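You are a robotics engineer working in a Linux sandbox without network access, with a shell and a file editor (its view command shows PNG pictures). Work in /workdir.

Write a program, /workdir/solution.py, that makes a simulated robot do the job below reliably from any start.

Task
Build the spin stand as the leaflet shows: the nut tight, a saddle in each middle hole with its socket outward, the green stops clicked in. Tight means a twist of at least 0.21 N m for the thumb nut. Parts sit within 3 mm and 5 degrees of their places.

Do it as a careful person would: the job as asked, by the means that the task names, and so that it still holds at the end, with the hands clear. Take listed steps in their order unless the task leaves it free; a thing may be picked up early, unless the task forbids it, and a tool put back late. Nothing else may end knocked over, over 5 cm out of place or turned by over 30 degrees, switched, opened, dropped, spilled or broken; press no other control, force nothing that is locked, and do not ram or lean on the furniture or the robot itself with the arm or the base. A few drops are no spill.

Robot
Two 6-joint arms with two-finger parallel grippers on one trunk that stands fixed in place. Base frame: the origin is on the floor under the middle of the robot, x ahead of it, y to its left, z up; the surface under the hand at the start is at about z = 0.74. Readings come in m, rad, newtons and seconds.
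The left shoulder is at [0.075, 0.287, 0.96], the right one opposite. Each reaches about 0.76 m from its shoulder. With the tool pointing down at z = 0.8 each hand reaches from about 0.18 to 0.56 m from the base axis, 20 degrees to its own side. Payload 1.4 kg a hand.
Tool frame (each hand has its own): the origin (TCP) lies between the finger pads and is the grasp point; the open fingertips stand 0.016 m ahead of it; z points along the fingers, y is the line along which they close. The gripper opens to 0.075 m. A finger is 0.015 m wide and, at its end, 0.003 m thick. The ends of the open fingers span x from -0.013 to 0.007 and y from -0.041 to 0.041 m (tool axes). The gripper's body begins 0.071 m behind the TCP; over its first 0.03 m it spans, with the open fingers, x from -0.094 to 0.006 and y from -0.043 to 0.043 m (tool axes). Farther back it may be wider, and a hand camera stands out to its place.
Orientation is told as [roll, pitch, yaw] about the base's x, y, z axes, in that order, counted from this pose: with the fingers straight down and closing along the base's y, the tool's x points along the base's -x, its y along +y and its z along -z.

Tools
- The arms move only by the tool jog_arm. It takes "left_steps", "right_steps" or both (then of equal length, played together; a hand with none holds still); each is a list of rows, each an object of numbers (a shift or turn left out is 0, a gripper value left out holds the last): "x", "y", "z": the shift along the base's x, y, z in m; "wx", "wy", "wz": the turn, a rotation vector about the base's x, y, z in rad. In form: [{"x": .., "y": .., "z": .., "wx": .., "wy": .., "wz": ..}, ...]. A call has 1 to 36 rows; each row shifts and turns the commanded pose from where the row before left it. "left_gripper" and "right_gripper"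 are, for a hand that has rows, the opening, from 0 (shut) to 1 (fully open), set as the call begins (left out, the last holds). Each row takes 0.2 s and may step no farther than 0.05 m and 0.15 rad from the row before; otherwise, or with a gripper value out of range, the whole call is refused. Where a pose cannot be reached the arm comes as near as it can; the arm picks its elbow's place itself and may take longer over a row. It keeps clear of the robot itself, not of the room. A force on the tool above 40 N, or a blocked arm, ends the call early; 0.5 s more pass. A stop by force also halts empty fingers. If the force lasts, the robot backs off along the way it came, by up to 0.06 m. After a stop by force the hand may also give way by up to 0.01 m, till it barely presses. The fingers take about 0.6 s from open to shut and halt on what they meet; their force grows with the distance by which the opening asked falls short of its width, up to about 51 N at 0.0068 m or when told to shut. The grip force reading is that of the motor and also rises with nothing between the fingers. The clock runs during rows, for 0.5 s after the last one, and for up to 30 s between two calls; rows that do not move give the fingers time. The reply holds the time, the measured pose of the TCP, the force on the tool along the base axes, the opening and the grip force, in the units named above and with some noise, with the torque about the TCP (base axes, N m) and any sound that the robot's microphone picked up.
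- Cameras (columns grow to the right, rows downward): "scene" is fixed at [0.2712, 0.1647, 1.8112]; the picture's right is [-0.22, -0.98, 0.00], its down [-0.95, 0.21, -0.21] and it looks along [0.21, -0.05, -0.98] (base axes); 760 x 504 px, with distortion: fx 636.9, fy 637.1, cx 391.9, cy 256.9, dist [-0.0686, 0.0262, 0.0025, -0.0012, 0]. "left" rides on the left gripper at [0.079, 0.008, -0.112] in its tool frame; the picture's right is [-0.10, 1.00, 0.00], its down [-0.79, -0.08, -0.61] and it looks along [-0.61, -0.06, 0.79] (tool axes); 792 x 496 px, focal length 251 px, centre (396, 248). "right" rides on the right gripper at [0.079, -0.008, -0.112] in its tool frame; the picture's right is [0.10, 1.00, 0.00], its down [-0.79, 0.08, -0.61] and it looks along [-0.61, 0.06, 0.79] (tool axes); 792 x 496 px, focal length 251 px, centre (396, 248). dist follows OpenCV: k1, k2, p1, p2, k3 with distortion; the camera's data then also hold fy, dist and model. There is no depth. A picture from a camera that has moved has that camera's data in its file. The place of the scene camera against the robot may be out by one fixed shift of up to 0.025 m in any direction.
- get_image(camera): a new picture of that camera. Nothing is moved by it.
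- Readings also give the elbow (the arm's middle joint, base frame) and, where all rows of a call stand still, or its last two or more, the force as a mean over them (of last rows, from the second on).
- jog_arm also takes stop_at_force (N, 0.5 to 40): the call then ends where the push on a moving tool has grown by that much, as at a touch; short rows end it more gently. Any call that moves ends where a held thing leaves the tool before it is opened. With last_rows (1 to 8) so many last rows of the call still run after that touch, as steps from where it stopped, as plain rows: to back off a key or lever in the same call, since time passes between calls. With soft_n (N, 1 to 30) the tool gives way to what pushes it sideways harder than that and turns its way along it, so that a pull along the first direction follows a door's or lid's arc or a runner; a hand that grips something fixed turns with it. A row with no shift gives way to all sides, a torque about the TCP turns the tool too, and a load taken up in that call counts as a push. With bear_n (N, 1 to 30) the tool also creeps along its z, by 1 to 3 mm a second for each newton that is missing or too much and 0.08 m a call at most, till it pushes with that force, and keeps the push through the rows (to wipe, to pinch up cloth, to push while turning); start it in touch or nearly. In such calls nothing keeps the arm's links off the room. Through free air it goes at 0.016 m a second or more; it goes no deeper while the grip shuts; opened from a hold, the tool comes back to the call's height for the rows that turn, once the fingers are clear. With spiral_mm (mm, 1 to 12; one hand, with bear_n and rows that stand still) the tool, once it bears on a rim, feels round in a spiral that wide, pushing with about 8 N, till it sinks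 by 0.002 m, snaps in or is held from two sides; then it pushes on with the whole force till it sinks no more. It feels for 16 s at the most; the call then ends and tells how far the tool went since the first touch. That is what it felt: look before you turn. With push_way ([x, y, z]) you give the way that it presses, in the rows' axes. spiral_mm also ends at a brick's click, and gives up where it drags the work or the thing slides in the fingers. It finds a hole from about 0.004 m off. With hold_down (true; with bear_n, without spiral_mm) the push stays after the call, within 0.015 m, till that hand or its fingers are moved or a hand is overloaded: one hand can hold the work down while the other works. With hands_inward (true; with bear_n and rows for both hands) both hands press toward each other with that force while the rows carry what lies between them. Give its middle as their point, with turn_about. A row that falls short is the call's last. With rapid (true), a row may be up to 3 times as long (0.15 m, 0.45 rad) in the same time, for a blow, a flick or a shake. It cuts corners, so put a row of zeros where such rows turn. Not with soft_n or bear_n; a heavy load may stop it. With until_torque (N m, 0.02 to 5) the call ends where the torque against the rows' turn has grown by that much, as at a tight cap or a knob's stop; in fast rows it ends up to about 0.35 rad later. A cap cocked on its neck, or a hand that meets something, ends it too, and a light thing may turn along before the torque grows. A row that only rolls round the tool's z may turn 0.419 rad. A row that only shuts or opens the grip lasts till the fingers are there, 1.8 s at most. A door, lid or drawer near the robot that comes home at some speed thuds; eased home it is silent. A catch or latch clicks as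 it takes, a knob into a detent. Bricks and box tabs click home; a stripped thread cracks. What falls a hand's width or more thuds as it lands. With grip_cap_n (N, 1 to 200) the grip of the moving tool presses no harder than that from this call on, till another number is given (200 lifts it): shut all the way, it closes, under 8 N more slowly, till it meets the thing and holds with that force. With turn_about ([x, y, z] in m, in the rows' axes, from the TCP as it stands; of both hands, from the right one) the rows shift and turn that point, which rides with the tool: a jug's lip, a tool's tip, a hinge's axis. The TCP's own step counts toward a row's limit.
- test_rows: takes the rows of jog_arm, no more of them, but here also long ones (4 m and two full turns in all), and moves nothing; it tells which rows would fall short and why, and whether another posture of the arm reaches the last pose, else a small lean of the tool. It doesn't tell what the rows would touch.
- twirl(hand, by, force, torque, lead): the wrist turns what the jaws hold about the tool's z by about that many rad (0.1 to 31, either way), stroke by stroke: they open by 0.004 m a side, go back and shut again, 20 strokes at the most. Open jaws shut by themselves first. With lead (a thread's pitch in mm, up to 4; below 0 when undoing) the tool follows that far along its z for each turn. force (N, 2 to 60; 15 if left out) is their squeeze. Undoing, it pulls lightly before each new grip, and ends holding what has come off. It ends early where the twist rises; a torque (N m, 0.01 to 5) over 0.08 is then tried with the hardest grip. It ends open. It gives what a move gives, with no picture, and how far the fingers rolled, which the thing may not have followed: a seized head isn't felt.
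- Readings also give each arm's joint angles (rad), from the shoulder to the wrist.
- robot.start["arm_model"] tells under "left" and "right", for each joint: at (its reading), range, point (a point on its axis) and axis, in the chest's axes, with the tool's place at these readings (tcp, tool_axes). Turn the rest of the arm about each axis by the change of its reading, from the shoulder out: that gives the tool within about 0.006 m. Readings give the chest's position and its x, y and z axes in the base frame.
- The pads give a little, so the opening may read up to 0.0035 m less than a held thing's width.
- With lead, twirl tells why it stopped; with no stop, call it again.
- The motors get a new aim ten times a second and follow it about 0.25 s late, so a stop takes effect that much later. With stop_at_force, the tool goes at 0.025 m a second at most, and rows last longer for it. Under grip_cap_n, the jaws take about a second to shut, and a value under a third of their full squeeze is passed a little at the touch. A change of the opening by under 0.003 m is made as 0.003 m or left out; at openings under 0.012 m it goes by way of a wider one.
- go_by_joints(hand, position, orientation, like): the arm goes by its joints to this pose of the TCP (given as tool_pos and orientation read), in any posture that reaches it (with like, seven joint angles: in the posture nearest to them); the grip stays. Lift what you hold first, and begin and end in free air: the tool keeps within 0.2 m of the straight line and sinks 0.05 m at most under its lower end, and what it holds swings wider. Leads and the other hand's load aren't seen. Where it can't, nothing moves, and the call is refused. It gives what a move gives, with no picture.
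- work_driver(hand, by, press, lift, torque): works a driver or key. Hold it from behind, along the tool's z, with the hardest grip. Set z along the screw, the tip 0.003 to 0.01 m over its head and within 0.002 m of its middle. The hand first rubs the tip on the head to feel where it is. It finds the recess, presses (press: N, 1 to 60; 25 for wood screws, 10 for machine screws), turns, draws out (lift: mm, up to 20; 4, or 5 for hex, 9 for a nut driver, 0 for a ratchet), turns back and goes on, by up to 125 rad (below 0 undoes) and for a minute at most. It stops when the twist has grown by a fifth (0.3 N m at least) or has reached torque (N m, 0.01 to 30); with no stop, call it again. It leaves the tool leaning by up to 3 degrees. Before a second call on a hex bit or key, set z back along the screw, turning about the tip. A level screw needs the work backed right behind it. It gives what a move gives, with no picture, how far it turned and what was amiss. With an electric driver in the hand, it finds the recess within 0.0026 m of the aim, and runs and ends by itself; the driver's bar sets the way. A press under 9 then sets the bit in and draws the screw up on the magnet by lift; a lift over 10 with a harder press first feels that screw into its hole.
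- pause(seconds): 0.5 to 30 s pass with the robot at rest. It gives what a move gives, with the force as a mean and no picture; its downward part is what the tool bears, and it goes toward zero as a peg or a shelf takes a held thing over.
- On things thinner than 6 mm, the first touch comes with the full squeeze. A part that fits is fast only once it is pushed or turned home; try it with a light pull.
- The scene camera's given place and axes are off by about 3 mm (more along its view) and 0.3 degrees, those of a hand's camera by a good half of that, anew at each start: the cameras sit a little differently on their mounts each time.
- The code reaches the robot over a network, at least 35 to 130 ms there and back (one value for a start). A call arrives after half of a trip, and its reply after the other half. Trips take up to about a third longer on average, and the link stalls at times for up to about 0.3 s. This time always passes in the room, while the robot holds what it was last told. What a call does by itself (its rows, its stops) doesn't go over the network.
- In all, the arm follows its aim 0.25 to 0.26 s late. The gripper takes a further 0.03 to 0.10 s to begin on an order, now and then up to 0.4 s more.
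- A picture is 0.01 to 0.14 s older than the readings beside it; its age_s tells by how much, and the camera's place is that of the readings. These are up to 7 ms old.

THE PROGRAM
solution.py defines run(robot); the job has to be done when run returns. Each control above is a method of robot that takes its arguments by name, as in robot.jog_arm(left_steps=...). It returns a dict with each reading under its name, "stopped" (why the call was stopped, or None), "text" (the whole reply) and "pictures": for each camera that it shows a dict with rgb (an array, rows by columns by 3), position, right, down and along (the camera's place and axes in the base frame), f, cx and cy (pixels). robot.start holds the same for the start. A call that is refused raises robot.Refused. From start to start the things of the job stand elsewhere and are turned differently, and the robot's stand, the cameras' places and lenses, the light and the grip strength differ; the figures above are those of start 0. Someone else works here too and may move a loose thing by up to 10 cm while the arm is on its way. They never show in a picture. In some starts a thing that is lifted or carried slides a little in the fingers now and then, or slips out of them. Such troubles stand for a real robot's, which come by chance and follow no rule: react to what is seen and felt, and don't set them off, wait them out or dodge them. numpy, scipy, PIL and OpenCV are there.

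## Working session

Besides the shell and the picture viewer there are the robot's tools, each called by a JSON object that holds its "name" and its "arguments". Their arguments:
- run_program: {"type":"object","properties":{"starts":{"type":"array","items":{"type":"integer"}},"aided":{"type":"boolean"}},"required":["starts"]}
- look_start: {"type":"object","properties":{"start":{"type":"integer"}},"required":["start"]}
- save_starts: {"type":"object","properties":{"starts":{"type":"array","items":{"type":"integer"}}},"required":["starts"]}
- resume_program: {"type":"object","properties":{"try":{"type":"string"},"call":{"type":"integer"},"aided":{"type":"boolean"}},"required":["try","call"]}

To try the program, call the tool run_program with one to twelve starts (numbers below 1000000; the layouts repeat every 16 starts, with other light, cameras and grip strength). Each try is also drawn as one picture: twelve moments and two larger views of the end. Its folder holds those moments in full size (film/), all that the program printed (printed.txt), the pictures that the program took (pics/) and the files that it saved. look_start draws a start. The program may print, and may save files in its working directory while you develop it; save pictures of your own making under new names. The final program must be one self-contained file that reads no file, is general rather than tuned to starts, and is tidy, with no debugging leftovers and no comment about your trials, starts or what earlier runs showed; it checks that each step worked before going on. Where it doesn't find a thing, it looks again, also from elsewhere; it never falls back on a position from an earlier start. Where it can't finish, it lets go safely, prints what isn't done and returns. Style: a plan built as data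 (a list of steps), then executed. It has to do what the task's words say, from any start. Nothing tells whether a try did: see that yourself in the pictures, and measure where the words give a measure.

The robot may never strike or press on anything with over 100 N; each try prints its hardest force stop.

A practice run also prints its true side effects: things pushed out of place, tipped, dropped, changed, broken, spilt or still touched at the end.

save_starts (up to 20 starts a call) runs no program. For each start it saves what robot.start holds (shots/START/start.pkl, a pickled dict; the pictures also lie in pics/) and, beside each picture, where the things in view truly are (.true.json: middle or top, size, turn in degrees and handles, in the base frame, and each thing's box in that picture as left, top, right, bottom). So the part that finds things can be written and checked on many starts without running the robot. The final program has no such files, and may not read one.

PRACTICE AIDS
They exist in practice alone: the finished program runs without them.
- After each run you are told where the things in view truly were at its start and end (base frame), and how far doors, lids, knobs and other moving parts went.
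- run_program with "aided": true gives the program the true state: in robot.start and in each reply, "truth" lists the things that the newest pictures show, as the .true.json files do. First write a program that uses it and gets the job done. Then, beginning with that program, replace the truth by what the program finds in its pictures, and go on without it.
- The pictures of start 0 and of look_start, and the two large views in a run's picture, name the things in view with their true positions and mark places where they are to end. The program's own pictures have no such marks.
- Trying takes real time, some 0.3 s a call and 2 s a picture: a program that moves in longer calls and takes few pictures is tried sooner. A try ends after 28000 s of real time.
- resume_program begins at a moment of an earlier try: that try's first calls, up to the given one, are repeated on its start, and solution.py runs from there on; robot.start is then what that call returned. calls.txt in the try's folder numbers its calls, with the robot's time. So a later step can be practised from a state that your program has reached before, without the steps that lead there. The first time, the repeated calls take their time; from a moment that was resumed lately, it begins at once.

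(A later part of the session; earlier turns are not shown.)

```bash
cd /workdir; cat src/a_geometry.py src/b_kinematics.py src/c_views.py
```

```text
"""Builds the spin stand of the leaflet with two soft arms and their hand cameras.

The arms' readings are some degrees off, so every hand picture is placed on a map of the
table's speckles. Parts are found by fitting models of their edges, also while they are held.
"""
import copy
import itertools
from dataclasses import dataclass

import cv2
import numpy as np
from scipy.spatial import ConvexHull, cKDTree
from scipy.spatial.transform import Rotation

MM = 0.001
DEG = np.pi / 180
TABLE = 0.74
X, Y, Z = np.eye(3)


class Trouble(Exception):
    """A step did not work."""


# ---------------------------------------------------------------- poses (4 x 4 matrices)

def turn(vector):
    """Rotation matrices of rotation vectors."""
    return Rotation.from_rotvec(vector).as_matrix()


def turn_vector(matrix):
    return Rotation.from_matrix(matrix).as_rotvec()


def pose(place=(0, 0, 0), axes=np.eye(3)):
    place, axes = np.asarray(place, float), np.asarray(axes, float)
    result = np.zeros(np.broadcast_shapes(place.shape[:-1], axes.shape[:-2]) + (4, 4))
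    result[..., :3, :3], result[..., :3, 3], result[..., 3, 3] = axes, place, 1
    return result


def flat_pose(place, yaw):
    return pose(place, turn(np.multiply.outer(yaw, Z)))


def inverse(frame):
    axes = np.swapaxes(frame[..., :3, :3], -1, -2)
    return pose(-(axes @ frame[..., :3, 3:])[..., 0], axes)


def carry(frame, points):
    """Points given in a frame, told in its parent's axes."""
    return np.asarray(points) @ np.swapaxes(frame[..., :3, :3], -1, -2) + (
        frame[:3, 3] if frame.ndim == 2 else frame[..., None, :3, 3])


def nudged(frame, step):
    """The frame shifted by step[:3] and turned about its origin by step[3:], in outer axes."""
    step = np.asarray(step, float)
    return pose(frame[..., :3, 3] + step[..., :3], turn(step[..., 3:]) @ frame[..., :3, :3])


def shifted(frame, shift):
    return pose(frame[..., :3, 3] + shift, frame[..., :3, :3])


def step_between(start, end):
    """The step that nudges one frame onto another."""
    spin = turn_vector(end[..., :3, :3] @ np.swapaxes(start[..., :3, :3], -1, -2))
    return np.concatenate([end[..., :3, 3] - start[..., :3, 3], spin], -1)


def cross_matrix(vector):
    return np.cross(np.eye(3), np.asarray(vector)[..., None, :])


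def length(vector):
    return np.linalg.norm(vector, axis=-1)


def unit(vector):
    return vector / np.maximum(length(vector), 1e-12)[..., None]


def wrap(angle, period=2 * np.pi):
    return (angle + period / 2) % period - period / 2


def yaw_of(frame):
    return np.arctan2(frame[..., 1, 0], frame[..., 0, 0])


def spread(shift, spin, lever=(0, 0, 0), axes=np.eye(3)):
    """Covariance of a step from standard deviations along axes; it turns about the lever's end."""
    root = np.kron(np.eye(2), axes) * np.r_[np.broadcast_to(shift, 3), np.broadcast_to(spin, 3)]
    root[:3] += cross_matrix(lever) @ root[3:]
    return root @ root.T


# ---------------------------------------------------------------- the arms' links
# Joint angles are counted from the pose with the upper arm upright, the forearm ahead and the
# tool straight down, about the axes below, alike for both arms.

JOINT_AXES = np.array([Z, Y, Y, Y, X, Z])
LINKS = np.array([[0.02, 0, 0], [0, 0, 0.264], [0.245, 0, 0.06], [0, 0, -0.074], [0, 0, 0],
                  [-0.044, 0, -0.1663]])
JOINT_RANGE = np.array([[-2.0, 2.0], [-1.0, 2.0], [-1.08, 1.45], [-1.53, 1.53], [-1.53, 1.53],
                        [-2.05, 2.05]])
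CAMERA_ON_WRIST = np.array([-0.13, 0, -0.045])
SHOULDER = {"left": np.array([0.06, 0.3, 0.96]), "right": np.array([0.06, -0.3, 0.96])}
TOOL_DOWN = np.diag([-1.0, 1, -1])


def link_frames(side, joints):
    """The places and the axes of the six joints, and the tool's pose."""
    joints = np.asarray(joints)
    place = np.broadcast_to(SHOULDER[side], joints.shape[:-1] + (3,))
    axes, places, directions = np.eye(3), [], []
    for index, (axis, link) in enumerate(zip(JOINT_AXES, LINKS)):
        axes = axes @ turn(np.multiply.outer(joints[..., index], axis))
        places.append(place)
        directions.append(axes @ axis)
        place = place + axes @ link
    return np.stack(places, -2), np.stack(directions, -2), pose(place, axes @ TOOL_DOWN)


def forward(side, joints):
    return link_frames(side, joints)[2]


def jacobian(side, joints, point=None):
    """How the joints shift a point that rides on the tool, and turn the tool."""
    places, directions, tool = link_frames(side, joints)
    point = tool[:3, 3] if point is None else point
    return np.vstack([np.cross(directions, point - places).T, directions.T])


def solve_joints(side, tool):
    """Joint angles for tool poses. A pose out of reach gives an elbow beyond its range."""
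    axes = tool[..., :3, :3] @ TOOL_DOWN
    wrist = tool[..., :3, 3] - axes @ LINKS[5] - SHOULDER[side]
    swing = np.arctan2(wrist[..., 1], wrist[..., 0])
    cos, sin = np.cos(swing)[..., None], np.sin(swing)[..., None]
    ahead, aside = cos * axes[..., 0, :] + sin * axes[..., 1, :], cos * axes[..., 1, :] - sin * axes[..., 0, :]
    pitch = np.arctan2(ahead[..., 2], axes[..., 2, 2])
    roll = -np.arcsin(np.clip(aside[..., 2], -1, 1))
    spin = np.arctan2(aside[..., 0], aside[..., 1])
    out = length(wrist[..., :2]) - LINKS[0, 0] - LINKS[3, 2] * np.sin(pitch)
    up = wrist[..., 2] - LINKS[3, 2] * np.cos(pitch)
    upper, fore = length(LINKS[1]), length(LINKS[2])
    cosine = (out ** 2 + up ** 2 - upper ** 2 - fore ** 2) / (2 * upper * fore)
    bend = np.arccos(np.clip(cosine, -1, 1))
    lift = np.arctan2(out, up) - np.arctan2(fore * np.sin(bend), upper + fore * np.cos(bend))
    elbow = bend - np.arctan2(LINKS[2, 0], LINKS[2, 2])
    return np.stack([swing, lift, elbow - np.maximum(cosine - 1, 0), pitch - lift - elbow, roll, spin], -1)


def joint_room(joints):
    """How far the joints may turn till one's range ends or the camera comes near the forearm."""
    pitch, roll, spin = np.moveaxis(joints[..., 3:], -1, 0)
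    x, y = CAMERA_ON_WRIST[0] * np.cos(spin), CAMERA_ON_WRIST[0] * np.sin(spin)
    y, z = y * np.cos(roll) - CAMERA_ON_WRIST[2] * np.sin(roll), y * np.sin(roll) + CAMERA_ON_WRIST[2] * np.cos(roll)
    z = z + LINKS[3, 2]
    camera = np.stack([x * np.cos(pitch) + z * np.sin(pitch), y, z * np.cos(pitch) - x * np.sin(pitch)], -1)
    nearest = np.clip(camera @ LINKS[2] / (LINKS[2] @ LINKS[2]), -1, 0)[..., None] * LINKS[2]
    return np.minimum(np.minimum(joints - JOINT_RANGE[:, 0], JOINT_RANGE[:, 1] - joints).min(-1),
                      (length(camera - nearest) - 0.055) / 0.12)


def tool_axes(yaw, lean=0.0, roll=0.0):
    """The tool heading along yaw, its fingers leaning that way by lean and sideways by roll."""
    return (turn(np.multiply.outer(yaw, Z)) @ turn(np.multiply.outer(roll, X))
            @ turn(np.multiply.outer(-lean, Y)) @ TOOL_DOWN)


def read_tool(reply, side):
    axes = Rotation.from_euler("xyz", reply[side + "_orientation"]).as_matrix() @ TOOL_DOWN
    return pose(reply[side + "_tool_pos"], axes)


# ---------------------------------------------------------------- pictures

class View:
    """A picture with its camera. pose starts as the told one and is put right later."""

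    def __init__(self, picture, side=None):
        self.rgb, self.side = picture["rgb"], side
        self.focal = np.array([picture["f"], picture.get("fy", picture["f"])])
        self.centre = np.array([picture["cx"], picture["cy"]]) - 0.5
        self.lens = picture.get("dist")
        axes = np.array([picture["right"], picture["down"], picture["along"]]).T
        self.told = self.pose = pose(picture["position"], Rotation.from_matrix(axes).as_matrix())
        self.size = np.array(self.rgb.shape[1::-1])
        self.hidden = np.zeros(self.rgb.shape[:2], np.uint8)

    @property
    def place(self):
        return self.pose[:3, 3]

    def unmasked(self):
        view = copy.copy(self)
        view.hidden = np.zeros_like(self.hidden)
        return view

    def distort(self, slopes):
        if self.lens is None:
            return slopes
        k1, k2, p1, p2, k3 = self.lens
        x, y = slopes[..., 0], slopes[..., 1]
        r = x * x + y * y
        grow = 1 + r * (k1 + r * (k2 + r * k3))
        return np.stack([x * grow + 2 * p1 * x * y + p2 * (r + 2 * x * x),
                         y * grow + p1 * (r + 2 * y * y) + 2 * p2 * x * y], -1)

    def pixels(self, points):
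        local = (np.asarray(points) - self.place) @ self.pose[:3, :3]
        slopes = local[..., :2] / np.maximum(local[..., 2:], 1e-3)
        return self.distort(slopes) * self.focal + self.centre

    def slopes(self, pixels):
        slopes = seen = (np.asarray(pixels) - self.centre) / self.focal
        for _ in range(0 if self.lens is None else 5):
            slopes = slopes + seen - self.distort(slopes)
        return slopes

    def on_level(self, pixels, height=TABLE):
        return meet_level(self.pose, self.slopes(pixels), height)[0]

    def shows(self, pixels, border=2):
        """Whether pixels lie in the picture and aren't behind the camera's own gripper."""
        inside = ((pixels >= border) & (pixels < self.size - 1 - border)).all(-1)
        spot = np.clip(pixels + 0.5, 0, self.size - 1).astype(int)
        return inside & (self.hidden[spot[..., 1], spot[..., 0]] == 0)

    def tones(self, blur):
        """Logarithms of red over green, of blue over green, and of green."""
        logs = cv2.log(cv2.GaussianBlur(self.rgb.astype(np.float32), (0, 0), blur) + 6)
        return logs[..., 0] - logs[..., 1], logs[..., 2] - logs[..., 1], logs[..., 1].copy()


def meet_level(camera, slopes, height=TABLE):
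    """Where a camera's rays meet a level plane, and at which depth."""
    axes = camera[..., None, :3, :] if camera.ndim > 2 else camera[:3]
    rays = axes[..., 0] * slopes[..., :1] + axes[..., 1] * slopes[..., 1:] + axes[..., 2]
    depth = (height - axes[..., 2, 3]) / np.minimum(rays[..., 2], -1e-3)
    return axes[..., 3] + rays * depth[..., None], depth


def projection(camera, points):
    """Slopes of points, their derivatives by the points, and their depths."""
    local = (points - camera[:3, 3]) @ camera[:3, :3]
    depth = np.maximum(local[:, 2], 1e-3)
    slopes = local[:, :2] / depth[:, None]
    by_point = (camera[:3, :2].T - slopes[..., None] * camera[:3, 2]) / depth[:, None, None]
    return slopes, by_point, local[:, 2]


def by_step(by_point, levers):
    """Derivatives by a step of the frame that carries the points at these levers."""
    return np.concatenate([by_point, -by_point @ cross_matrix(levers)], -1)


def over_table(points):
    return (points[..., 0] > 0.19) & (points[..., 0] < 0.9) & (np.abs(points[..., 1]) < 0.72)


def masked_blur(values, weights, width):
    return cv2.GaussianBlur(values * weights, (0, 0), width) / (cv2.GaussianBlur(weights, (0, 0), width) + 1e-6)


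def find_speckles(view):
    """The table's blue, violet and green speckles: pixels and their uncertainty.

    Also notes the table's tone in the view, against which colours are judged.
    """
    tones = view.tones(1.0 if view.side else 0.8)
    coarse = [tone[2::4, 2::4] for tone in tones]
    grid = np.stack(np.meshgrid(np.arange(2, view.size[0], 4), np.arange(2, view.size[1], 4)), -1)
    likely = over_table(view.on_level(grid)) & (coarse[0] > 0) & (coarse[1] < -0.1) & (coarse[2] > 3.6)
    if likely.sum() < 200:
        view.table_tone = np.array([0.15, -0.3, 4.9])
        return np.zeros((0, 2)), np.zeros(0)
    middle = np.array([np.median(tone[likely]) for tone in coarse])
    for _ in range(3):
        away = np.hypot(coarse[0] - middle[0], coarse[1] - middle[1])
        close = likely & (away <= max(0.1, away[likely].min()))
        middle = np.array([coarse[0][close].mean(), coarse[1][close].mean(), np.median(coarse[2][close])])
    view.table_tone = middle
    bare = ((away < 0.13) & (coarse[2] > middle[2] - 1)).astype(np.float32)
    bare *= np.hypot(*(tone - masked_blur(tone, bare, 4) for tone in coarse[:2])) < 0.06

    def enlarge(values):
        return cv2.resize(values, tuple(view.size), interpolation=cv2.INTER_LINEAR)

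    red, blue, light = (tone - enlarge(masked_blur(small, bare, width))
                        for tone, small, width in zip(tones, coarse, (3, 3, 2)))
    noise = 1.48 * np.median(np.abs(blue[2::4, 2::4][bare > 0]))
    least = max(0.05, 4 * noise)
    foreign = (blue < -0.13) | (light < -0.75) | (light > 0.3) | (enlarge(cv2.GaussianBlur(bare, (0, 0), 3)) < 0.35)
    foreign = cv2.dilate(foreign.astype(np.uint8) | view.hidden, np.ones((5, 5), np.uint8))
    tint = np.maximum(np.maximum(blue + 0.3 * red, 0.7 * blue - 0.8 * red), 0)
    tint -= cv2.blur(cv2.morphologyEx(tint, cv2.MORPH_OPEN, np.ones((15, 15), np.uint8)), (7, 7))
    tops = cv2.dilate(tint, np.ones((9, 9), np.uint8))
    count, labels, boxes, _ = cv2.connectedComponentsWithStats(
        ((tint > 0.45 * tops) & (tops > least)).astype(np.uint8), connectivity=4)
    rows, columns = np.nonzero(labels)
    label, value = labels[rows, columns], tint[rows, columns]
    peak, top = np.zeros((2, count), np.float32)
    np.maximum.at(peak, label, value)
    np.maximum.at(top, label, tops[rows, columns])
    weight = np.maximum(value - 0.45 * peak[label], 0)

    def mean(values):
        return np.bincount(label, weight * values, count) / (np.bincount(label, weight, count) + 1e-9)

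    pixels = np.stack([mean(columns), mean(rows)], -1)
    radius = np.sqrt(np.maximum(mean(columns ** 2.0 + rows ** 2.0) - (pixels ** 2).sum(-1), 0))
    good = ((np.bincount(label, foreign[rows, columns], count) == 0) & (peak > 1.3 * least)
            & (peak >= 0.999 * top) & (boxes[:, 4] >= 4) & (boxes[:, 4] < 1200)
            & (boxes[:, :2] > 1).all(-1) & (boxes[:, :2] + boxes[:, 2:4] < view.size - 1).all(-1)
            & over_table(view.on_level(pixels)))
    return pixels[good], 0.35 + 0.1 * radius[good]
```

```bash
cd /workdir; cat src/d_mapping.py src/e_shapes.py
```

```text
# ---------------------------------------------------------------- where the hands truly are

class ArmErrors:
    """What lies between an arm's readings and its true pose, learnt from its pictures.

    The errors are a shift (3) and a tilt (2) of the shoulder and an offset of each joint (6).
    """
    FIRST = np.array([0.012, 0.012, 0.003, 0.008, 0.025, 0.02, 0.02, 0.02, 0.05, 0.05, 0.05])
    DRIFT = np.array([0, 0, 0, 0, 0, 0.001, 0.001, 0.0015, 0.003, 0.003, 0.003])

    def __init__(self, side, told_eye):
        self.side, self.told_eye, self.eye = side, told_eye, told_eye
        self.values, self.doubt = np.zeros(11), np.diag(self.FIRST ** 2)
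        self.play, self.last_joints = spread(1.5 * MM, 0.006), None

    def stand(self):
        tilt = turn(np.r_[self.values[3:5], 0])
        return pose(SHOULDER[self.side] + self.values[:3] - tilt @ SHOULDER[self.side], tilt)

    def tool(self, joints):
        return self.stand() @ forward(self.side, joints + self.values[5:])

    def joints(self, tool):
        return solve_joints(self.side, inverse(self.stand()) @ tool) - self.values[5:]

    def joints_of(self, view):
        return solve_joints(self.side, view.told @ inverse(self.told_eye))

    def camera(self, joints):
        """The camera's pose and its derivatives by the errors."""
        camera = self.tool(joints) @ self.eye
        by_stand = np.eye(6)
        by_stand[:3, 3:] = -cross_matrix(camera[:3, 3] - SHOULDER[self.side])
        by_joints = jacobian(self.side, joints + self.values[5:], carry(inverse(self.stand()), camera[:3, 3]))
        return camera, np.hstack([by_stand[:, :5], by_joints])

    def expect(self, joints):
        """The camera's likely pose and its covariance after a move to these readings."""
        way = 0 if self.last_joints is None else length(joints - self.last_joints)
        self.doubt = self.doubt + np.diag(self.DRIFT ** 2) * (min(way, 2) + 0.05)
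        self.last_joints = joints
        camera, slope = self.camera(joints)
        return camera, slope @ self.doubt @ slope.T + self.play

    def learn(self, joints, found, firmness):
        """Takes in a camera pose that was found from expect() and evidence of that firmness."""
        start = self.values
        for _ in range(3):
            camera, slope = self.camera(joints)
            expected = slope @ self.doubt @ slope.T + self.play
            gain = self.doubt @ slope.T @ np.linalg.inv(expected)
            self.values = start + gain @ (step_between(camera, found) + slope @ (self.values - start))
        doubt = self.doubt - gain @ (expected - np.linalg.inv(np.linalg.inv(expected) + firmness)) @ gain.T
        self.doubt = (doubt + doubt.T) / 2


class SpeckleMap:
    """The table's speckles in the base frame, on which the pictures are placed."""

    def __init__(self, scene):
        self.spots = scene.on_level(self.prepare(scene))
        self.blur = 1.5 * MM

    @staticmethod
    def prepare(view):
        pixels, noise = find_speckles(view)
        view.marks, view.noise = view.slopes(pixels), noise / view.focal[0]
        return pixels

    def match(self, view, camera):
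        """For each speckle of the view the nearest one of the map, with errors and derivatives."""
        slopes, by_point, depth = projection(camera, self.spots)
        slopes[depth < 0.03] = 1e3
        nearest = cKDTree(slopes).query(view.marks)[1]
        by_camera = -by_step(by_point[nearest], self.spots[nearest] - camera[:3, 3])
        return nearest, view.marks - slopes[nearest], by_camera, by_point[nearest], depth[nearest]

    def settle(self, view, expected, doubt, step, widths):
        """Draws a camera pose onto the map. Gives a score, the pose, its firmness and the hits."""
        prior = np.linalg.inv(doubt)
        for width in widths:
            _, error, slope, _, depth = self.match(view, nudged(expected, step))
            noise = width * np.hypot(view.noise, self.blur / np.maximum(depth, 0.03))
            miss = length(error) / noise
            weight = 1 / (noise * (1 + (miss / 2.5) ** 2)) ** 2
            firmness = np.einsum("n,nia,nib->ab", weight, slope, slope)
            pull = np.einsum("n,nia,ni->a", weight, slope, error) - prior @ step
            step = step + np.linalg.solve(firmness + prior, pull)
        score = np.exp(-0.25 * miss ** 2).sum() - 0.1 * step @ prior @ step
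        return score, nudged(expected, step), firmness, int((miss < 2.5).sum())

    def search(self, view, expected, doubt):
        """Tries many camera poses round the expected one and settles the likeliest."""
        steps = np.random.default_rng(0).multivariate_normal(np.zeros(6), doubt, 3000)
        ground, depth = meet_level(nudged(expected, steps), view.marks[:70])
        away = cKDTree(self.spots).query(ground, distance_upper_bound=0.03)[0]
        scores = np.exp(-0.5 * (away / (0.02 * depth)) ** 2).sum(-1)
        return max((self.settle(view, expected, doubt, step, (3, 2.5, 2, 1.5, 1, 1, 1))
                    for step in steps[np.argsort(-scores)[:20]]), key=lambda result: result[0])

    def place(self, view, errors):
        """Finds a hand picture's true pose and lets the arm's errors learn from it."""
        view.joints = errors.joints_of(view)
        view.pose, doubt = errors.expect(view.joints)
        self.prepare(view)
        view.hits, view.doubt = 0, doubt
        if len(view.marks) < 4:
            return
        wanted = max(5, 0.4 * len(view.marks))
        result = self.settle(view, view.pose, doubt, np.zeros(6), (6, 4, 2.5, 1.5, 1, 1))
        if result[3] < wanted or np.trace(doubt[3:, 3:]) > 0.02 ** 2:
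            result = max(result, self.search(view, view.pose, 1.5 * doubt), key=lambda found: found[0])
        if result[3] >= max(5, 0.15 * len(view.marks)):
            _, view.pose, firmness, view.hits = result
            view.doubt = np.linalg.inv(np.linalg.inv(doubt) + firmness)
            errors.learn(view.joints, view.pose, firmness)

    def adjust(self, views, errors):
        """One step of a joint least-squares fit of the views, the arms' errors and the map."""
        first = {side: 6 * len(views) + 11 * index for index, side in enumerate(errors)}
        size = 6 * len(views) + 11 * len(errors)
        normal = np.diag(np.r_[np.zeros(size), np.full(2 * len(self.spots), 1e3)])
        pull, seen = np.zeros(len(normal)), np.zeros(len(self.spots))

        def add(columns, slope, error):
            np.add.at(normal, (columns[:, :, None], columns[:, None]), np.swapaxes(slope, 1, 2) @ slope)
            np.add.at(pull, columns, np.einsum("nia,ni->na", slope, error))

        for index, view in enumerate(views):
            own = 6 * index + np.arange(6)
            spot, error, by_camera, by_point, depth = self.match(view, view.pose)
            miss = length(error) / np.hypot(view.noise, self.blur / np.maximum(depth, 0.03))
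            weight = (miss < 3) / view.noise / np.sqrt(1 + (miss / 1.5) ** 2)
            view.known = miss < 3
            np.add.at(seen, spot[view.known], 1)
            add(np.c_[np.tile(own, (len(spot), 1)), size + 2 * spot, size + 2 * spot + 1],
                np.concatenate([by_camera, by_point[..., :2]], -1) * weight[:, None, None], error * weight[:, None])
            if view.side:
                camera, slope = errors[view.side].camera(view.joints)
                scale = 1 / np.repeat([0.8 * MM, 0.003], 3)
                add(np.r_[own, first[view.side] + np.arange(11)][None], (np.c_[np.eye(6), -slope] * scale[:, None])[None],
                    (step_between(view.pose, camera) * scale)[None])
            else:
                scale = 1 / np.repeat([15 * MM, 0.006], 3)
                add(own[None], np.diag(scale)[None], (step_between(view.pose, view.told) * scale)[None])
        for side, arm in errors.items():
            add(first[side] + np.arange(11)[None], np.diag(1 / arm.FIRST)[None], (-arm.values / arm.FIRST)[None])
        change = np.linalg.solve(normal, pull)
        for index, view in enumerate(views):
            view.pose = nudged(view.pose, change[6 * index:6 * index + 6])
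        for side, arm in errors.items():
            arm.values = arm.values + change[first[side]:first[side] + 11]
        self.spots[:, :2] += change[size:].reshape(-1, 2)
        return seen

    def add_spots(self, views):
        """Adds the speckles that the hand pictures show and the map lacks."""
        found = [meet_level(view.pose, view.marks[~view.known]) for view in views if view.side]
        points = np.vstack([points[depth < 0.45] for points, depth in found])
        tree, used, new = cKDTree(points), np.zeros(len(points), bool), []
        for point in points:
            group = [index for index in tree.query_ball_point(point, 2.5 * MM) if not used[index]]
            if len(group) > 1:
                used[group] = True
                new.append(points[group].mean(0))
        self.spots = np.vstack([self.spots] + new)

    def refine(self, views, errors):
        """Makes the rough map of the scene camera a fine one, from placed hand pictures."""
        for blur in (1.5, 1.0, 0.5, 0.3):
            self.blur = blur * MM
            self.adjust(views, errors)
            seen = self.adjust(views, errors)
            self.spots = self.spots[seen >= (1 if blur > 0.5 else 2)]
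            if blur > 0.3:
                self.add_spots(views)
        self.blur = 0.25 * MM
        for arm in errors.values():
            arm.play = spread(0.4 * MM, 0.0015)


# ---------------------------------------------------------------- shapes

# Ranges of (red over green, blue over green, green), as logarithms against the table's tone.
COLOURS = {
    "yellow": [(-0.05, 0.6), (-3.0, -0.7), (-1.8, 1.0)],
    "green": [(-3.0, -0.4), (-1.0, 0.6), (-2.2, 0.7)],
    "red": [(0.25, 3.5), (-0.45, 0.8), (-3.5, 0.3)],
    "blue": [(-3.0, -0.35), (0.33, 1.6), (-2.5, 0.3)],
    "black": [(-0.3, 0.1), (0.0, 0.6), (-3.5, -0.65)],
    "steel": [(-0.25, 0.0), (0.11, 0.5), (-1.0, 1.0)],
    "white": [(-0.25, -0.02), (0.12, 0.5), (-0.1, 1.2)],
    "brass": [(0.05, 0.6), (-1.6, -0.45), (-1.6, 0.7)],
    "wood": [(0.1, 0.5), (-0.9, -0.2), (-1.3, 0.4)],
}


class Solid:
    """A convex piece of one colour: its planes, and its edges with the normals on their two sides."""

    def __init__(self, corners, colour=None):
        self.corners, self.colour = np.asarray(corners, float), colour
        hull = ConvexHull(self.corners)
        self.planes = np.unique(hull.equations.round(7), axis=0)
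        normals, edges = hull.equations[:, :3], []
        for facet, (indices, neighbours) in enumerate(zip(hull.simplices, hull.neighbors)):
            for corner, other in enumerate(neighbours):
                if other > facet and normals[facet] @ normals[other] < 0.99999:
                    edges.append([*self.corners[np.delete(indices, corner)], normals[facet], normals[other]])
        self.edges = np.array(edges)
        self.middle = (self.corners.min(0) + self.corners.max(0)) / 2
        self.radius = length(self.corners - self.middle).max()

    def distance(self, points):
        """A lower bound on the distance of points; below zero inside."""
        return (points @ self.planes[:, :3].T + self.planes[:, 3]).max(-1)

    def blocks(self, eye, points):
        """Whether the piece stands between an eye and points."""
        at_eye = self.planes[:, :3] @ eye + self.planes[:, 3]
        rise = at_eye - (points @ self.planes[:, :3].T + self.planes[:, 3])
        crossing = at_eye / np.where(np.abs(rise) < 1e-12, 1e-12, rise)
        enter = np.where(rise > -1e-12, crossing, 0).max(-1)
        return np.maximum(enter, 0) < np.where(rise < -1e-12, crossing, 1).min(-1, initial=1)


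def circle(radius, height, sides=32, middle=(0, 0)):
    angles = np.arange(sides) * 2 * np.pi / sides
    return np.c_[radius * np.cos(angles) + middle[0], radius * np.sin(angles) + middle[1],
                 np.full(sides, height)] * MM


def lathe(colour, *profile, sides=32):
    """A round piece through (radius, height) pairs in mm."""
    return Solid(np.vstack([circle(radius, height, sides) for radius, height in profile]), colour)


def box(colour, xs, ys, zs):
    return Solid(np.array(list(itertools.product(xs, ys, zs))) * MM, colour)


def hole(colour, radius, height, middle=(0, 0), facing=Z):
    """The rim of a hole in a level face, as edges."""
    rim = circle(radius, height, 24, middle)
    after = np.roll(rim, -1, 0)
    return colour, np.stack([rim, after, np.tile(facing, (24, 1)), unit(rim.mean(0) - (rim + after) / 2)], 1)


def in_pieces(edges):
    """The edges cut into pieces of 6 mm at most."""
    counts = np.ceil(length(edges[:, 1] - edges[:, 0]) / (6 * MM)).astype(int)
    pieces = np.repeat(edges, counts, 0)
    span = (pieces[:, 1] - pieces[:, 0]) / np.repeat(counts, counts)[:, None]
    pieces[:, 0] += span * np.concatenate([np.arange(count) for count in counts])[:, None]
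    pieces[:, 1] = pieces[:, 0] + span
    return pieces


class Shape:
    """Solids and holes. A part's origin is the middle of its underside, with z up."""

    def __init__(self, solids, holes=()):
        self.solids = solids
        groups = [(solid.colour, self.free_edges(solid)) for solid in solids if solid.colour] + list(holes)
        self.edges = np.vstack([edges for _, edges in groups] or [np.zeros((0, 4, 3))])
        self.ranges = np.array([COLOURS[colour] for colour, edges in groups for _ in edges])
        self.corners = np.vstack([solid.corners for solid in solids])
        self.middle = (self.corners.min(0) + self.corners.max(0)) / 2
        self.radius = length(self.corners - self.middle).max()

    def free_edges(self, solid):
        """The edges of a solid, without those where it joins another."""
        edges = in_pieces(solid.edges)
        first, second = edges[:, 2], edges[:, 3]
        cosine = (first * second).sum(-1, keepdims=True)
        free = np.ones(len(edges), bool)
        for face, side in ((first, second), (second, first)):
            probes = edges[:, :2].mean(1) + 0.1 * MM * face - 0.4 * MM * unit(side - cosine * face)
            for other in self.solids:
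                free &= (other is solid) | (other.distance(probes) > 0)
        return edges[free]

    def inside(self, colour):
        """Points well inside the solids of a colour."""
        return np.vstack([0.35 * solid.middle + 0.65 * solid.corners for solid in self.solids if solid.colour == colour])

    def distance(self, frame, points):
        """A lower bound on the distance of points, exact enough within 5 cm."""
        local = carry(inverse(frame), points)
        result = np.maximum(self.corners.min(0) - local, local - self.corners.max(0)).max(-1)
        near = result < 0.05
        if near.any():
            result[near] = np.min([solid.distance(local[near]) for solid in self.solids], 0)
        return result

    def blocks(self, frame, eye, points):
        eye, points = carry(inverse(frame), eye), carry(inverse(frame), points)
        rays, result = unit(points - eye), np.zeros(len(points), bool)
        for solid in self.solids:
            way = solid.middle - eye
            near = ~result & (way @ way - (rays @ way) ** 2 < solid.radius ** 2)
            if near.any():
                result[near] = solid.blocks(eye, points[near])
        return result
```

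```bash
cd /workdir; cat src/f_parts.py src/g_fitting.py
```

```text
# ---------------------------------------------------------------- the gripper (tool frame, mm)

PAD = np.array([1.0, 0, 9.5]) * MM
FINGER_END = [(7.2, 0, 13.2), (7.2, 2.15, 13.2), (5.7, 0, 14.7), (5.7, 2, 14.7), (-3.3, 0, 14.7), (-3.3, 2, 14.7),
              (-7.7, 0, 12.4), (-7.7, 2, 12.4)]
FINGER_WAIST = [(7.2, 0.7, -13.1), (7.2, 6.9, -13.1), (-29.3, 0.7, -13.1), (-29.3, 3.7, -13.1)]
FINGER_ROOT = [(7.2, 24.35, -55), (7.2, 3, -55), (-42.5, 1.9, -29.4), (-42.5, 5, -29.4), (-64.5, 3, -55),
               (-64.5, 10, -55)]


def gripper_shape(opening):
    """The gripper as its own camera sees it; only the fingers' outer edges are fitted."""
    fingers = [Solid((np.array(piece + FINGER_WAIST) * MM + Y * opening / 2) * (1, side, 1), "black")
               for piece in (FINGER_END, FINGER_ROOT) for side in (-1, 1)]
    wide = opening / 2 / MM + 26
    shape = Shape(fingers + [box(None, (-92, 9), (-wide, wide), (-72, -54)), box(None, (-94, 6), (-46, 46), (-102, -70)),
                             Solid(np.vstack([circle(32, z, 8, (-44, 0)) for z in (-150, -100)]))])
    x, y, z = shape.edges[:, :2].mean(1).T / MM
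    keep = (z > -50) & (x > -45) & ~((x > 6) & (z < 8) & (np.abs(y) - opening / 2 / MM < 2.8))
    shape.edges, shape.ranges = shape.edges[keep], shape.ranges[keep]
    return shape


def gripper_bulk(opening):
    """The gripper with its camera and wrist, as the other hand's obstacle."""
    return Shape(gripper_shape(opening).solids + [box(None, (-20, 104), (-24, 24), (-138, -100)),
                                                  box(None, (-88, 0), (-44, 44), (-250, -140))])


def finger_balls():
    """Balls (x, y, z, radius) that cover a finger, with more to spare away from its end."""
    balls = [(x, y, z, 0) for x, z in ((7, 14.5), (5.5, 16), (1, 16), (-3.3, 16), (-8, 13.5)) for y in (0, 2.8)]
    for z, count in ((9, 4), (4, 5), (-2, 6), (-9, 6), (-17, 6), (-27, 6), (-38, 6), (-50, 6)):
        back = np.interp(z, (-55, 13), (-65, -8))
        radius = np.interp(z, (-55, -13, 13), (9, 4, 1.5))
        for x in np.linspace(7.5 - radius / 2, back + radius / 2, count):
            balls.append((x, radius, z, radius))
            if z < -20 and x > -20:
                balls.append((x, np.interp(z, (-55, -13), (18, 4)), z, radius))
    return np.array(balls)


FINGER_BALLS = finger_balls()
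BODY_BALLS = np.array([(x, y, -80, 23) for x in (-78, -54, -30, -5) for y in (-30, -10, 10, 30)]
                      + [(-44, 0, z, 40) for z in (-110, -140, -170)] + [(10, 0, -122, 12), (35, 0, -122, 12),
                                                                        (60, 0, -122, 12), (86, -6, -121, 21),
                                                                        (86, 6, -121, 21)])
SLIDE_BALLS = np.array([(x, 16, -64, 16) for x in (-82, -62, -42, -22, -2)])


def gripper_balls(opening):
    """Middles and radii of the balls that cover the gripper, at one or several openings."""
    moving = np.vstack([FINGER_BALLS, SLIDE_BALLS])
    balls = np.vstack([moving, moving * (1, -1, 1, 1), BODY_BALLS]) * MM
    ways = np.repeat([Y / 2, -Y / 2, 0 * Y], [len(moving), len(moving), len(BODY_BALLS)], 0)
    return balls[:, :3] + np.multiply.outer(opening, ways), balls[:, 3]


# ---------------------------------------------------------------- the parts

@dataclass(eq=False)
class Kind:
    """A kind of part.

    poses: how it may lie over a point of the table; yaws: the turns that look different;
    twin: a pose of nearly the same outline; slack: its freedom in height and tilt as it lies.
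    """
    name: str
    colour: str
    shape: Shape
    count: int = 1
    poses: tuple = (np.eye(4),)
    yaws: tuple = (0.0,)
    twin: np.ndarray = None
    slack: tuple = (0.3 * MM, 0.003)

    @property
    def round(self):
        return len(self.yaws) == 1 and self.twin is None


def washer(colour, radius, top, bore, bottom=0.0, sides=32):
    return Shape([lathe(colour, (radius, bottom), (radius, top), sides=sides)], [hole(colour, bore, top)])


def hub_shape():
    arc = [(27.8 * np.cos(angle), 27.8 * np.sin(angle)) for angle in np.linspace(24.8, 65.2, 5) * DEG]
    lug = np.array([(x, y, z) for x, y in arc + [(11.65, 11.65)] for z in (50, 56.2)]
                   + [(max(x, 13.25), max(y, 13.25), 57.8) for x, y in arc + [(0, 0)]]) * MM
    return Shape([lathe("red", (17.6, 0), (17.6, 44)), lathe("red", (27.8, 44), (27.8, 50)),
                  lathe("steel", (3.9, 50), (3.9, 76), (2.9, 77), sides=16)]
                 + [Solid(lug * (x, y, 1), "red") for x in (-1, 1) for y in (-1, 1)])


def arm_shape(colour, bridge):
    """An arm whose notch leaves a bridge between these heights."""
    return Shape([box(colour, (11.7 * end, 150 * end), (-11, 11), (0, 10)) for end in (-1, 1)]
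                 + [box(colour, (-11.7, 11.7), (-11, 11), bridge)],
                 [hole(colour, 4.2, bridge[1])]
                 + [hole(colour, 3.7, 10, (x * end, 0)) for x in (70, 100, 130) for end in (-1, 1)])


def jig_shape():
    """The tray, the rack and the arms' rests, which are screwed down round the base."""
    solids = [box("wood", (5, 115), (-215, -105), (0, 8)), box("wood", (-57, 127), (-280, -244), (0, 12))]
    solids += [Solid(np.vstack([circle(radius, z, 8, (x, y)) for z in heights]))
               for x in (25, 95) for y in (-125, -195) for radius, heights in ((12, (8, 18)), (4, (18, 23)))]
    for side in (-1, 1):
        solids.append(box("wood", (162, 178), (59 * side, 277 * side), (0, 4)))
        solids += [box("wood", (150, 190), (y * side - 6, y * side + 6), (0, 12)) for y in (53, 283)]
    return Shape(solids)


def raised(height):
    return pose(Z * height * MM)


def steps_of(degrees, span):
    return tuple(np.arange(0, span, degrees) * DEG)


HALF_TURN = flat_pose((0, 0, 0), np.pi)
ON_TRAY = (raised(18), raised(0))
ON_RESTS = dict(poses=(raised(6),), yaws=steps_of(3, 180), slack=(6 * MM, 0.04))
SADDLE_LEG = 9.5

BASE = Kind("base", "blue", Shape([
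    lathe("blue", (73.5, 0), (74.66, 2.55), (74.66, 14.5), (73.06, 16.1), (30, 19), sides=64),
    lathe("blue", (30, 19), (20, 28)), lathe("steel", (6, 28), (6, 82.5), (4.4, 84.1), sides=20)]))
JIG = Kind("jig", "wood", jig_shape())
LEAFLET = Kind("leaflet", "white", Shape([
    Solid(np.array([(x + thick, y, x + 5) for x in (0, 210) for y in (-210, 210) for thick in (0, 2)]) * MM, "white"),
    Solid(np.array([(x, y, z) for x, z in ((3, 0), (3, 4), (210, 0), (210, 211)) for y in (-208, 208)]) * MM)]),
    yaws=tuple(np.arange(-30, 31, 4) * DEG), slack=(1 * MM, 0.01))
RING = Kind("bearing ring", "steel", washer("steel", 17.6, 4.5, 6.4), 2, ON_TRAY)
CAGE = Kind("ball cage", "brass", Shape([lathe("brass", (18.1, 2), (18.1, 4)), lathe(None, (13, 0), (13, 2), sides=8)],
                                        [hole("brass", 6.4, 4)]), 1, ON_TRAY)
DISC = Kind("clamp disc", "white", washer("white", 20, 3.8, 4.2), 1, ON_TRAY)
HUB = Kind("red hub", "red", hub_shape(), twin=flat_pose((0, 0, 0), 45 * DEG))
SILVER_ARM = Kind("silver arm", "steel", arm_shape("steel", (0, 5)), **ON_RESTS)
BLACK_ARM = Kind("black arm", "black", arm_shape("black", (5, 10)), **ON_RESTS)
NUT = Kind("thumb nut", "black", washer("black", 15.5, 12.5, 4.1))
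SADDLE = Kind("saddle", "yellow", Shape(
    [box("yellow", (-21.85, 21.85), (-15.9, 15.9), (SADDLE_LEG, 18.7))]
    + [box("yellow", (-21.85, 21.85), (11.7 * side, 15.9 * side), (0, SADDLE_LEG)) for side in (-1, 1)],
    [hole("yellow", 3.9, 18.7, (13, 0))]), 4, yaws=steps_of(10, 180), twin=HALF_TURN)
PEG = Kind("green stop", "green", Shape([lathe("green", (7.9, 8.2), (7.9, 29.3), sides=20),
                                         lathe("steel", (2.2, 0), (3.55, 1.4), (3.55, 8.2), sides=16)]), 4,
           (pose((-18.75 * MM, 0, 7.9 * MM), turn(Y * np.pi / 2)),), steps_of(15, 180),
           pose((0, 0, 37.5 * MM), turn(Y * np.pi)))
PARTS = (HUB, SILVER_ARM, BLACK_ARM, SADDLE, PEG, DISC, RING, CAGE, NUT)


@dataclass(eq=False)
class Thing:
    kind: Kind
    frame: np.ndarray
    mounted: bool = False

    @property
    def place(self):
        return self.frame[:3, 3]

    @property
    def middle(self):
        return carry(self.frame, self.kind.shape.middle)


# ---------------------------------------------------------------- fitting a shape to pictures

def likeness(rgb, table_tone, ranges, ease=0.05):
    """From 0 to 1: how well colours lie in their ranges."""
    red, green, blue = np.moveaxis(np.log(rgb + 6), -1, 0)
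    limits, total = (ranges + table_tone[:, None]).astype(np.float32), 0
    for index, (tone, width) in enumerate(((red - green, ease), (blue - green, ease), (green, 0.25))):
        total = total + ((tone - np.clip(tone, limits[..., index, 0], limits[..., index, 1])) / width) ** 2
    return np.exp(-0.5 * total)


def hidden_by(shapes, eye, points):
    """Which points one of the (shape, frame) pairs hides from an eye."""
    rays, result = unit(points - eye), np.zeros(len(points), bool)
    for shape, frame in shapes:
        way = carry(frame, shape.middle) - eye
        if (way @ way - (rays @ way) ** 2 < shape.radius ** 2).any():
            result |= shape.blocks(frame, eye, points)
    return result


class Outline:
    """Points on a shape's visible edges in one view, and how edge-like the picture is across them."""
    STEP = 0.5

    def __init__(self, view, shape, frame, others, spacing):
        eye = carry(inverse(frame), view.place)
        start, end, first, second = shape.edges.transpose(1, 0, 2)
        fronts = [((eye - start) * normal).sum(-1) > 0 for normal in (first, second)]
        rim = fronts[0] != fronts[1]
        usable = rim | (fronts[0] & ((first * second).sum(-1) < 0.85))
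        spans = np.minimum(length(view.pixels(carry(frame, end)) - view.pixels(carry(frame, start))), 900) * usable
        ends = np.cumsum(spans)
        marks = np.arange(0.5 * spacing, ends[-1], max(spacing, ends[-1] / 500))
        edge = np.searchsorted(ends, marks)
        part = (ends[edge] - marks) / spans[edge]
        along, outward = (end - start)[edge], unit(first + second)[edge]
        local = start[edge] + part[:, None] * along
        across = unit(np.cross(local - eye, along))
        across *= np.sign((across * outward).sum(-1) + 1e-9)[:, None]
        points, lifted = carry(frame, local), carry(frame, local + 0.3 * MM * outward)
        seen = view.shows(view.pixels(points)) & ((points - view.place) @ view.pose[:3, 2] > 0.03)
        seen[seen] = ~hidden_by([(shape, frame), *others], view.place, lifted[seen])
        self.view, self.edge, self.part, self.local = view, edge[seen], part[seen], local[seen]
        self.rim, self.ranges = rim[self.edge], shape.ranges[self.edge]
        self.pixels = view.pixels(points[seen])
        tangent = unit(view.pixels(carry(frame, self.local + 1e-4 * unit(along[seen]))) - self.pixels)
        self.normals = tangent[:, ::-1] * (1, -1)
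        aside = view.pixels(carry(frame, self.local + 1e-4 * across[seen])) - self.pixels
        self.normals *= np.sign((self.normals * aside).sum(-1))[:, None]

    def __len__(self):
        return len(self.local)

    def offsets(self, frame):
        """How far the points move outward if the shape stands at frame, and the derivatives."""
        points = carry(frame, self.local)
        by_point = np.einsum("ni,nij->nj", self.normals * self.view.focal, projection(self.view.pose, points)[1])
        return (((self.view.pixels(points) - self.pixels) * self.normals).sum(-1),
                by_step(by_point[:, None], points - frame[:3, 3])[:, 0])

    def scan(self, reach):
        """Samples the picture across the points, up to reach pixels either way."""
        self.half = int(reach / self.STEP)
        across = np.arange(-self.half - 5, self.half + 6)[:, None] * self.STEP * self.normals[:, None]
        sideways = (self.normals[:, ::-1] * (1, -1))[:, None]
        lines = [(self.pixels[:, None] + across + aside * sideways).astype(np.float32) for aside in (-1, 0, 1)]
        colours = sum(cv2.remap(self.view.rgb, line, None, cv2.INTER_LINEAR, borderMode=cv2.BORDER_REPLICATE)
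                      .astype(np.float32) for line in lines) / 3
        colours = (colours[:, :-2] + 2 * colours[:, 1:-1] + colours[:, 2:]) / 4
        self.jump = length(colours[:, 5:-3] - colours[:, 3:-5])
        level = length(colours[:, 4:-4]) + 60
        like = likeness(colours, self.view.table_tone, self.ranges[:, None], 0.07)
        inner, outer = like[:, :-8], like[:, 8:]
        strength = 1 - np.exp(-(self.jump / level / 0.06) ** 2)
        peaks = (self.jump >= np.roll(self.jump, 1, 1)) & (self.jump > np.roll(self.jump, -1, 1))
        peaks[:, [0, -1]] = False
        self.answer = (peaks * strength * (0.1 + 0.9 * inner) * self.view.shows(lines[1][:, 5:-5])
                       * np.where(self.rim[:, None], 1 - 0.6 * outer, 0.6 * outer)).astype(np.float32)

    def score(self, offsets, width):
        """The summed answers for columns of offsets, with the answers widened."""
        kernel = np.exp(-0.5 * (np.arange(-12, 13) / 4.0) ** 2)
        wide = self.answer.copy()
        for shift in range(1, int(3 * width / self.STEP) + 1):
            fade = np.interp(shift * self.STEP / width, np.arange(13) / 4.0, kernel[12:])
            wide[:, shift:] = np.maximum(wide[:, shift:], fade * self.answer[:, :-shift])
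            wide[:, :-shift] = np.maximum(wide[:, :-shift], fade * self.answer[:, shift:])
        index = np.rint(offsets / self.STEP).astype(int) + self.half
        inside = (index >= 0) & (index <= 2 * self.half)
        return (np.take_along_axis(wide, np.clip(index, 0, 2 * self.half), 1) * inside).sum(0)

    def nearest(self, offsets, width):
        """For each point the likeliest edge near its offset: where it lies and how sure it is."""
        grid = np.arange(-self.half, self.half + 1) * self.STEP
        rated = self.answer / (1 + ((grid - offsets[:, None]) / width) ** 2) ** 2
        rows, best = np.arange(len(self)), np.clip(rated.argmax(1), 1, 2 * self.half - 1)
        before, top, after = (self.jump[rows, best + shift] for shift in (-1, 0, 1))
        fine = np.clip(0.5 * (after - before) / np.maximum(2 * top - before - after, 1e-6), -0.5, 0.5)
        return grid[best] + fine * self.STEP, rated[rows, best]


@dataclass
class Fit:
    frame: np.ndarray
    quality: float = 0.0
    points: int = 0


def fit_shape(views, shape, frame, doubt, others=()):
    """The pose near frame at which a shape's edges fit the views best; doubt is frame's covariance.

    A seventh unknown lets all outlines swell a little, as blur and contrast make them do.
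    """
    values, vectors = np.linalg.eigh(doubt)
    root = np.c_[vectors * np.sqrt(np.maximum(values, 0)), np.zeros(6)]
    state, result = np.zeros(7), Fit(frame)
    draws = np.random.default_rng(0).standard_normal((7, 1200))
    draws[:, 0] = draws[6] = 0
    for scope in (1.0, 0.35, 0.0):
        now = nudged(frame, root @ state)
        outlines = [line for line in (Outline(view, shape, now, others, 2.5) for view in views) if len(line) > 3]
        if not outlines:
            return Fit(frame)
        scores = -1.5 * ((state[:, None] + scope * draws) ** 2).sum(0)
        for line in outlines:
            slope = line.offsets(now)[1] @ root * scope
            swing = np.percentile(length(slope), 80)
            line.scan(np.clip(3 + 2.5 * swing, 4, 40))
            line.width = np.clip(0.25 * swing, 0.8, 3.0)
            scores += line.score(slope @ draws, line.width) if scope else 0
        state = state + scope * draws[:, scores.argmax()]
        for widen in (2.0, 1.5, 1.0, 1.0):
            normal, pull, support = np.eye(7), -state, 0.0
            for line in outlines:
                offsets, slope = line.offsets(nudged(frame, root @ state))
                slope = slope @ root
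                slope[:, 6] = 0.25 * line.rim
                offsets = offsets + slope[:, 6] * state[6]
                found, weight = line.nearest(offsets, widen * line.width * 1.3)
                normal = normal + slope.T @ (slope * weight[:, None]) / line.width ** 2
                pull = pull + slope.T @ (weight * (found - offsets)) / line.width ** 2
                support += np.minimum(weight / np.where(line.rim, 0.6, 0.4), 1).sum()
            state = state + np.linalg.solve(normal, pull)
        count = sum(map(len, outlines))
        result = Fit(nudged(frame, root @ state), support / count, count)
    return result
```

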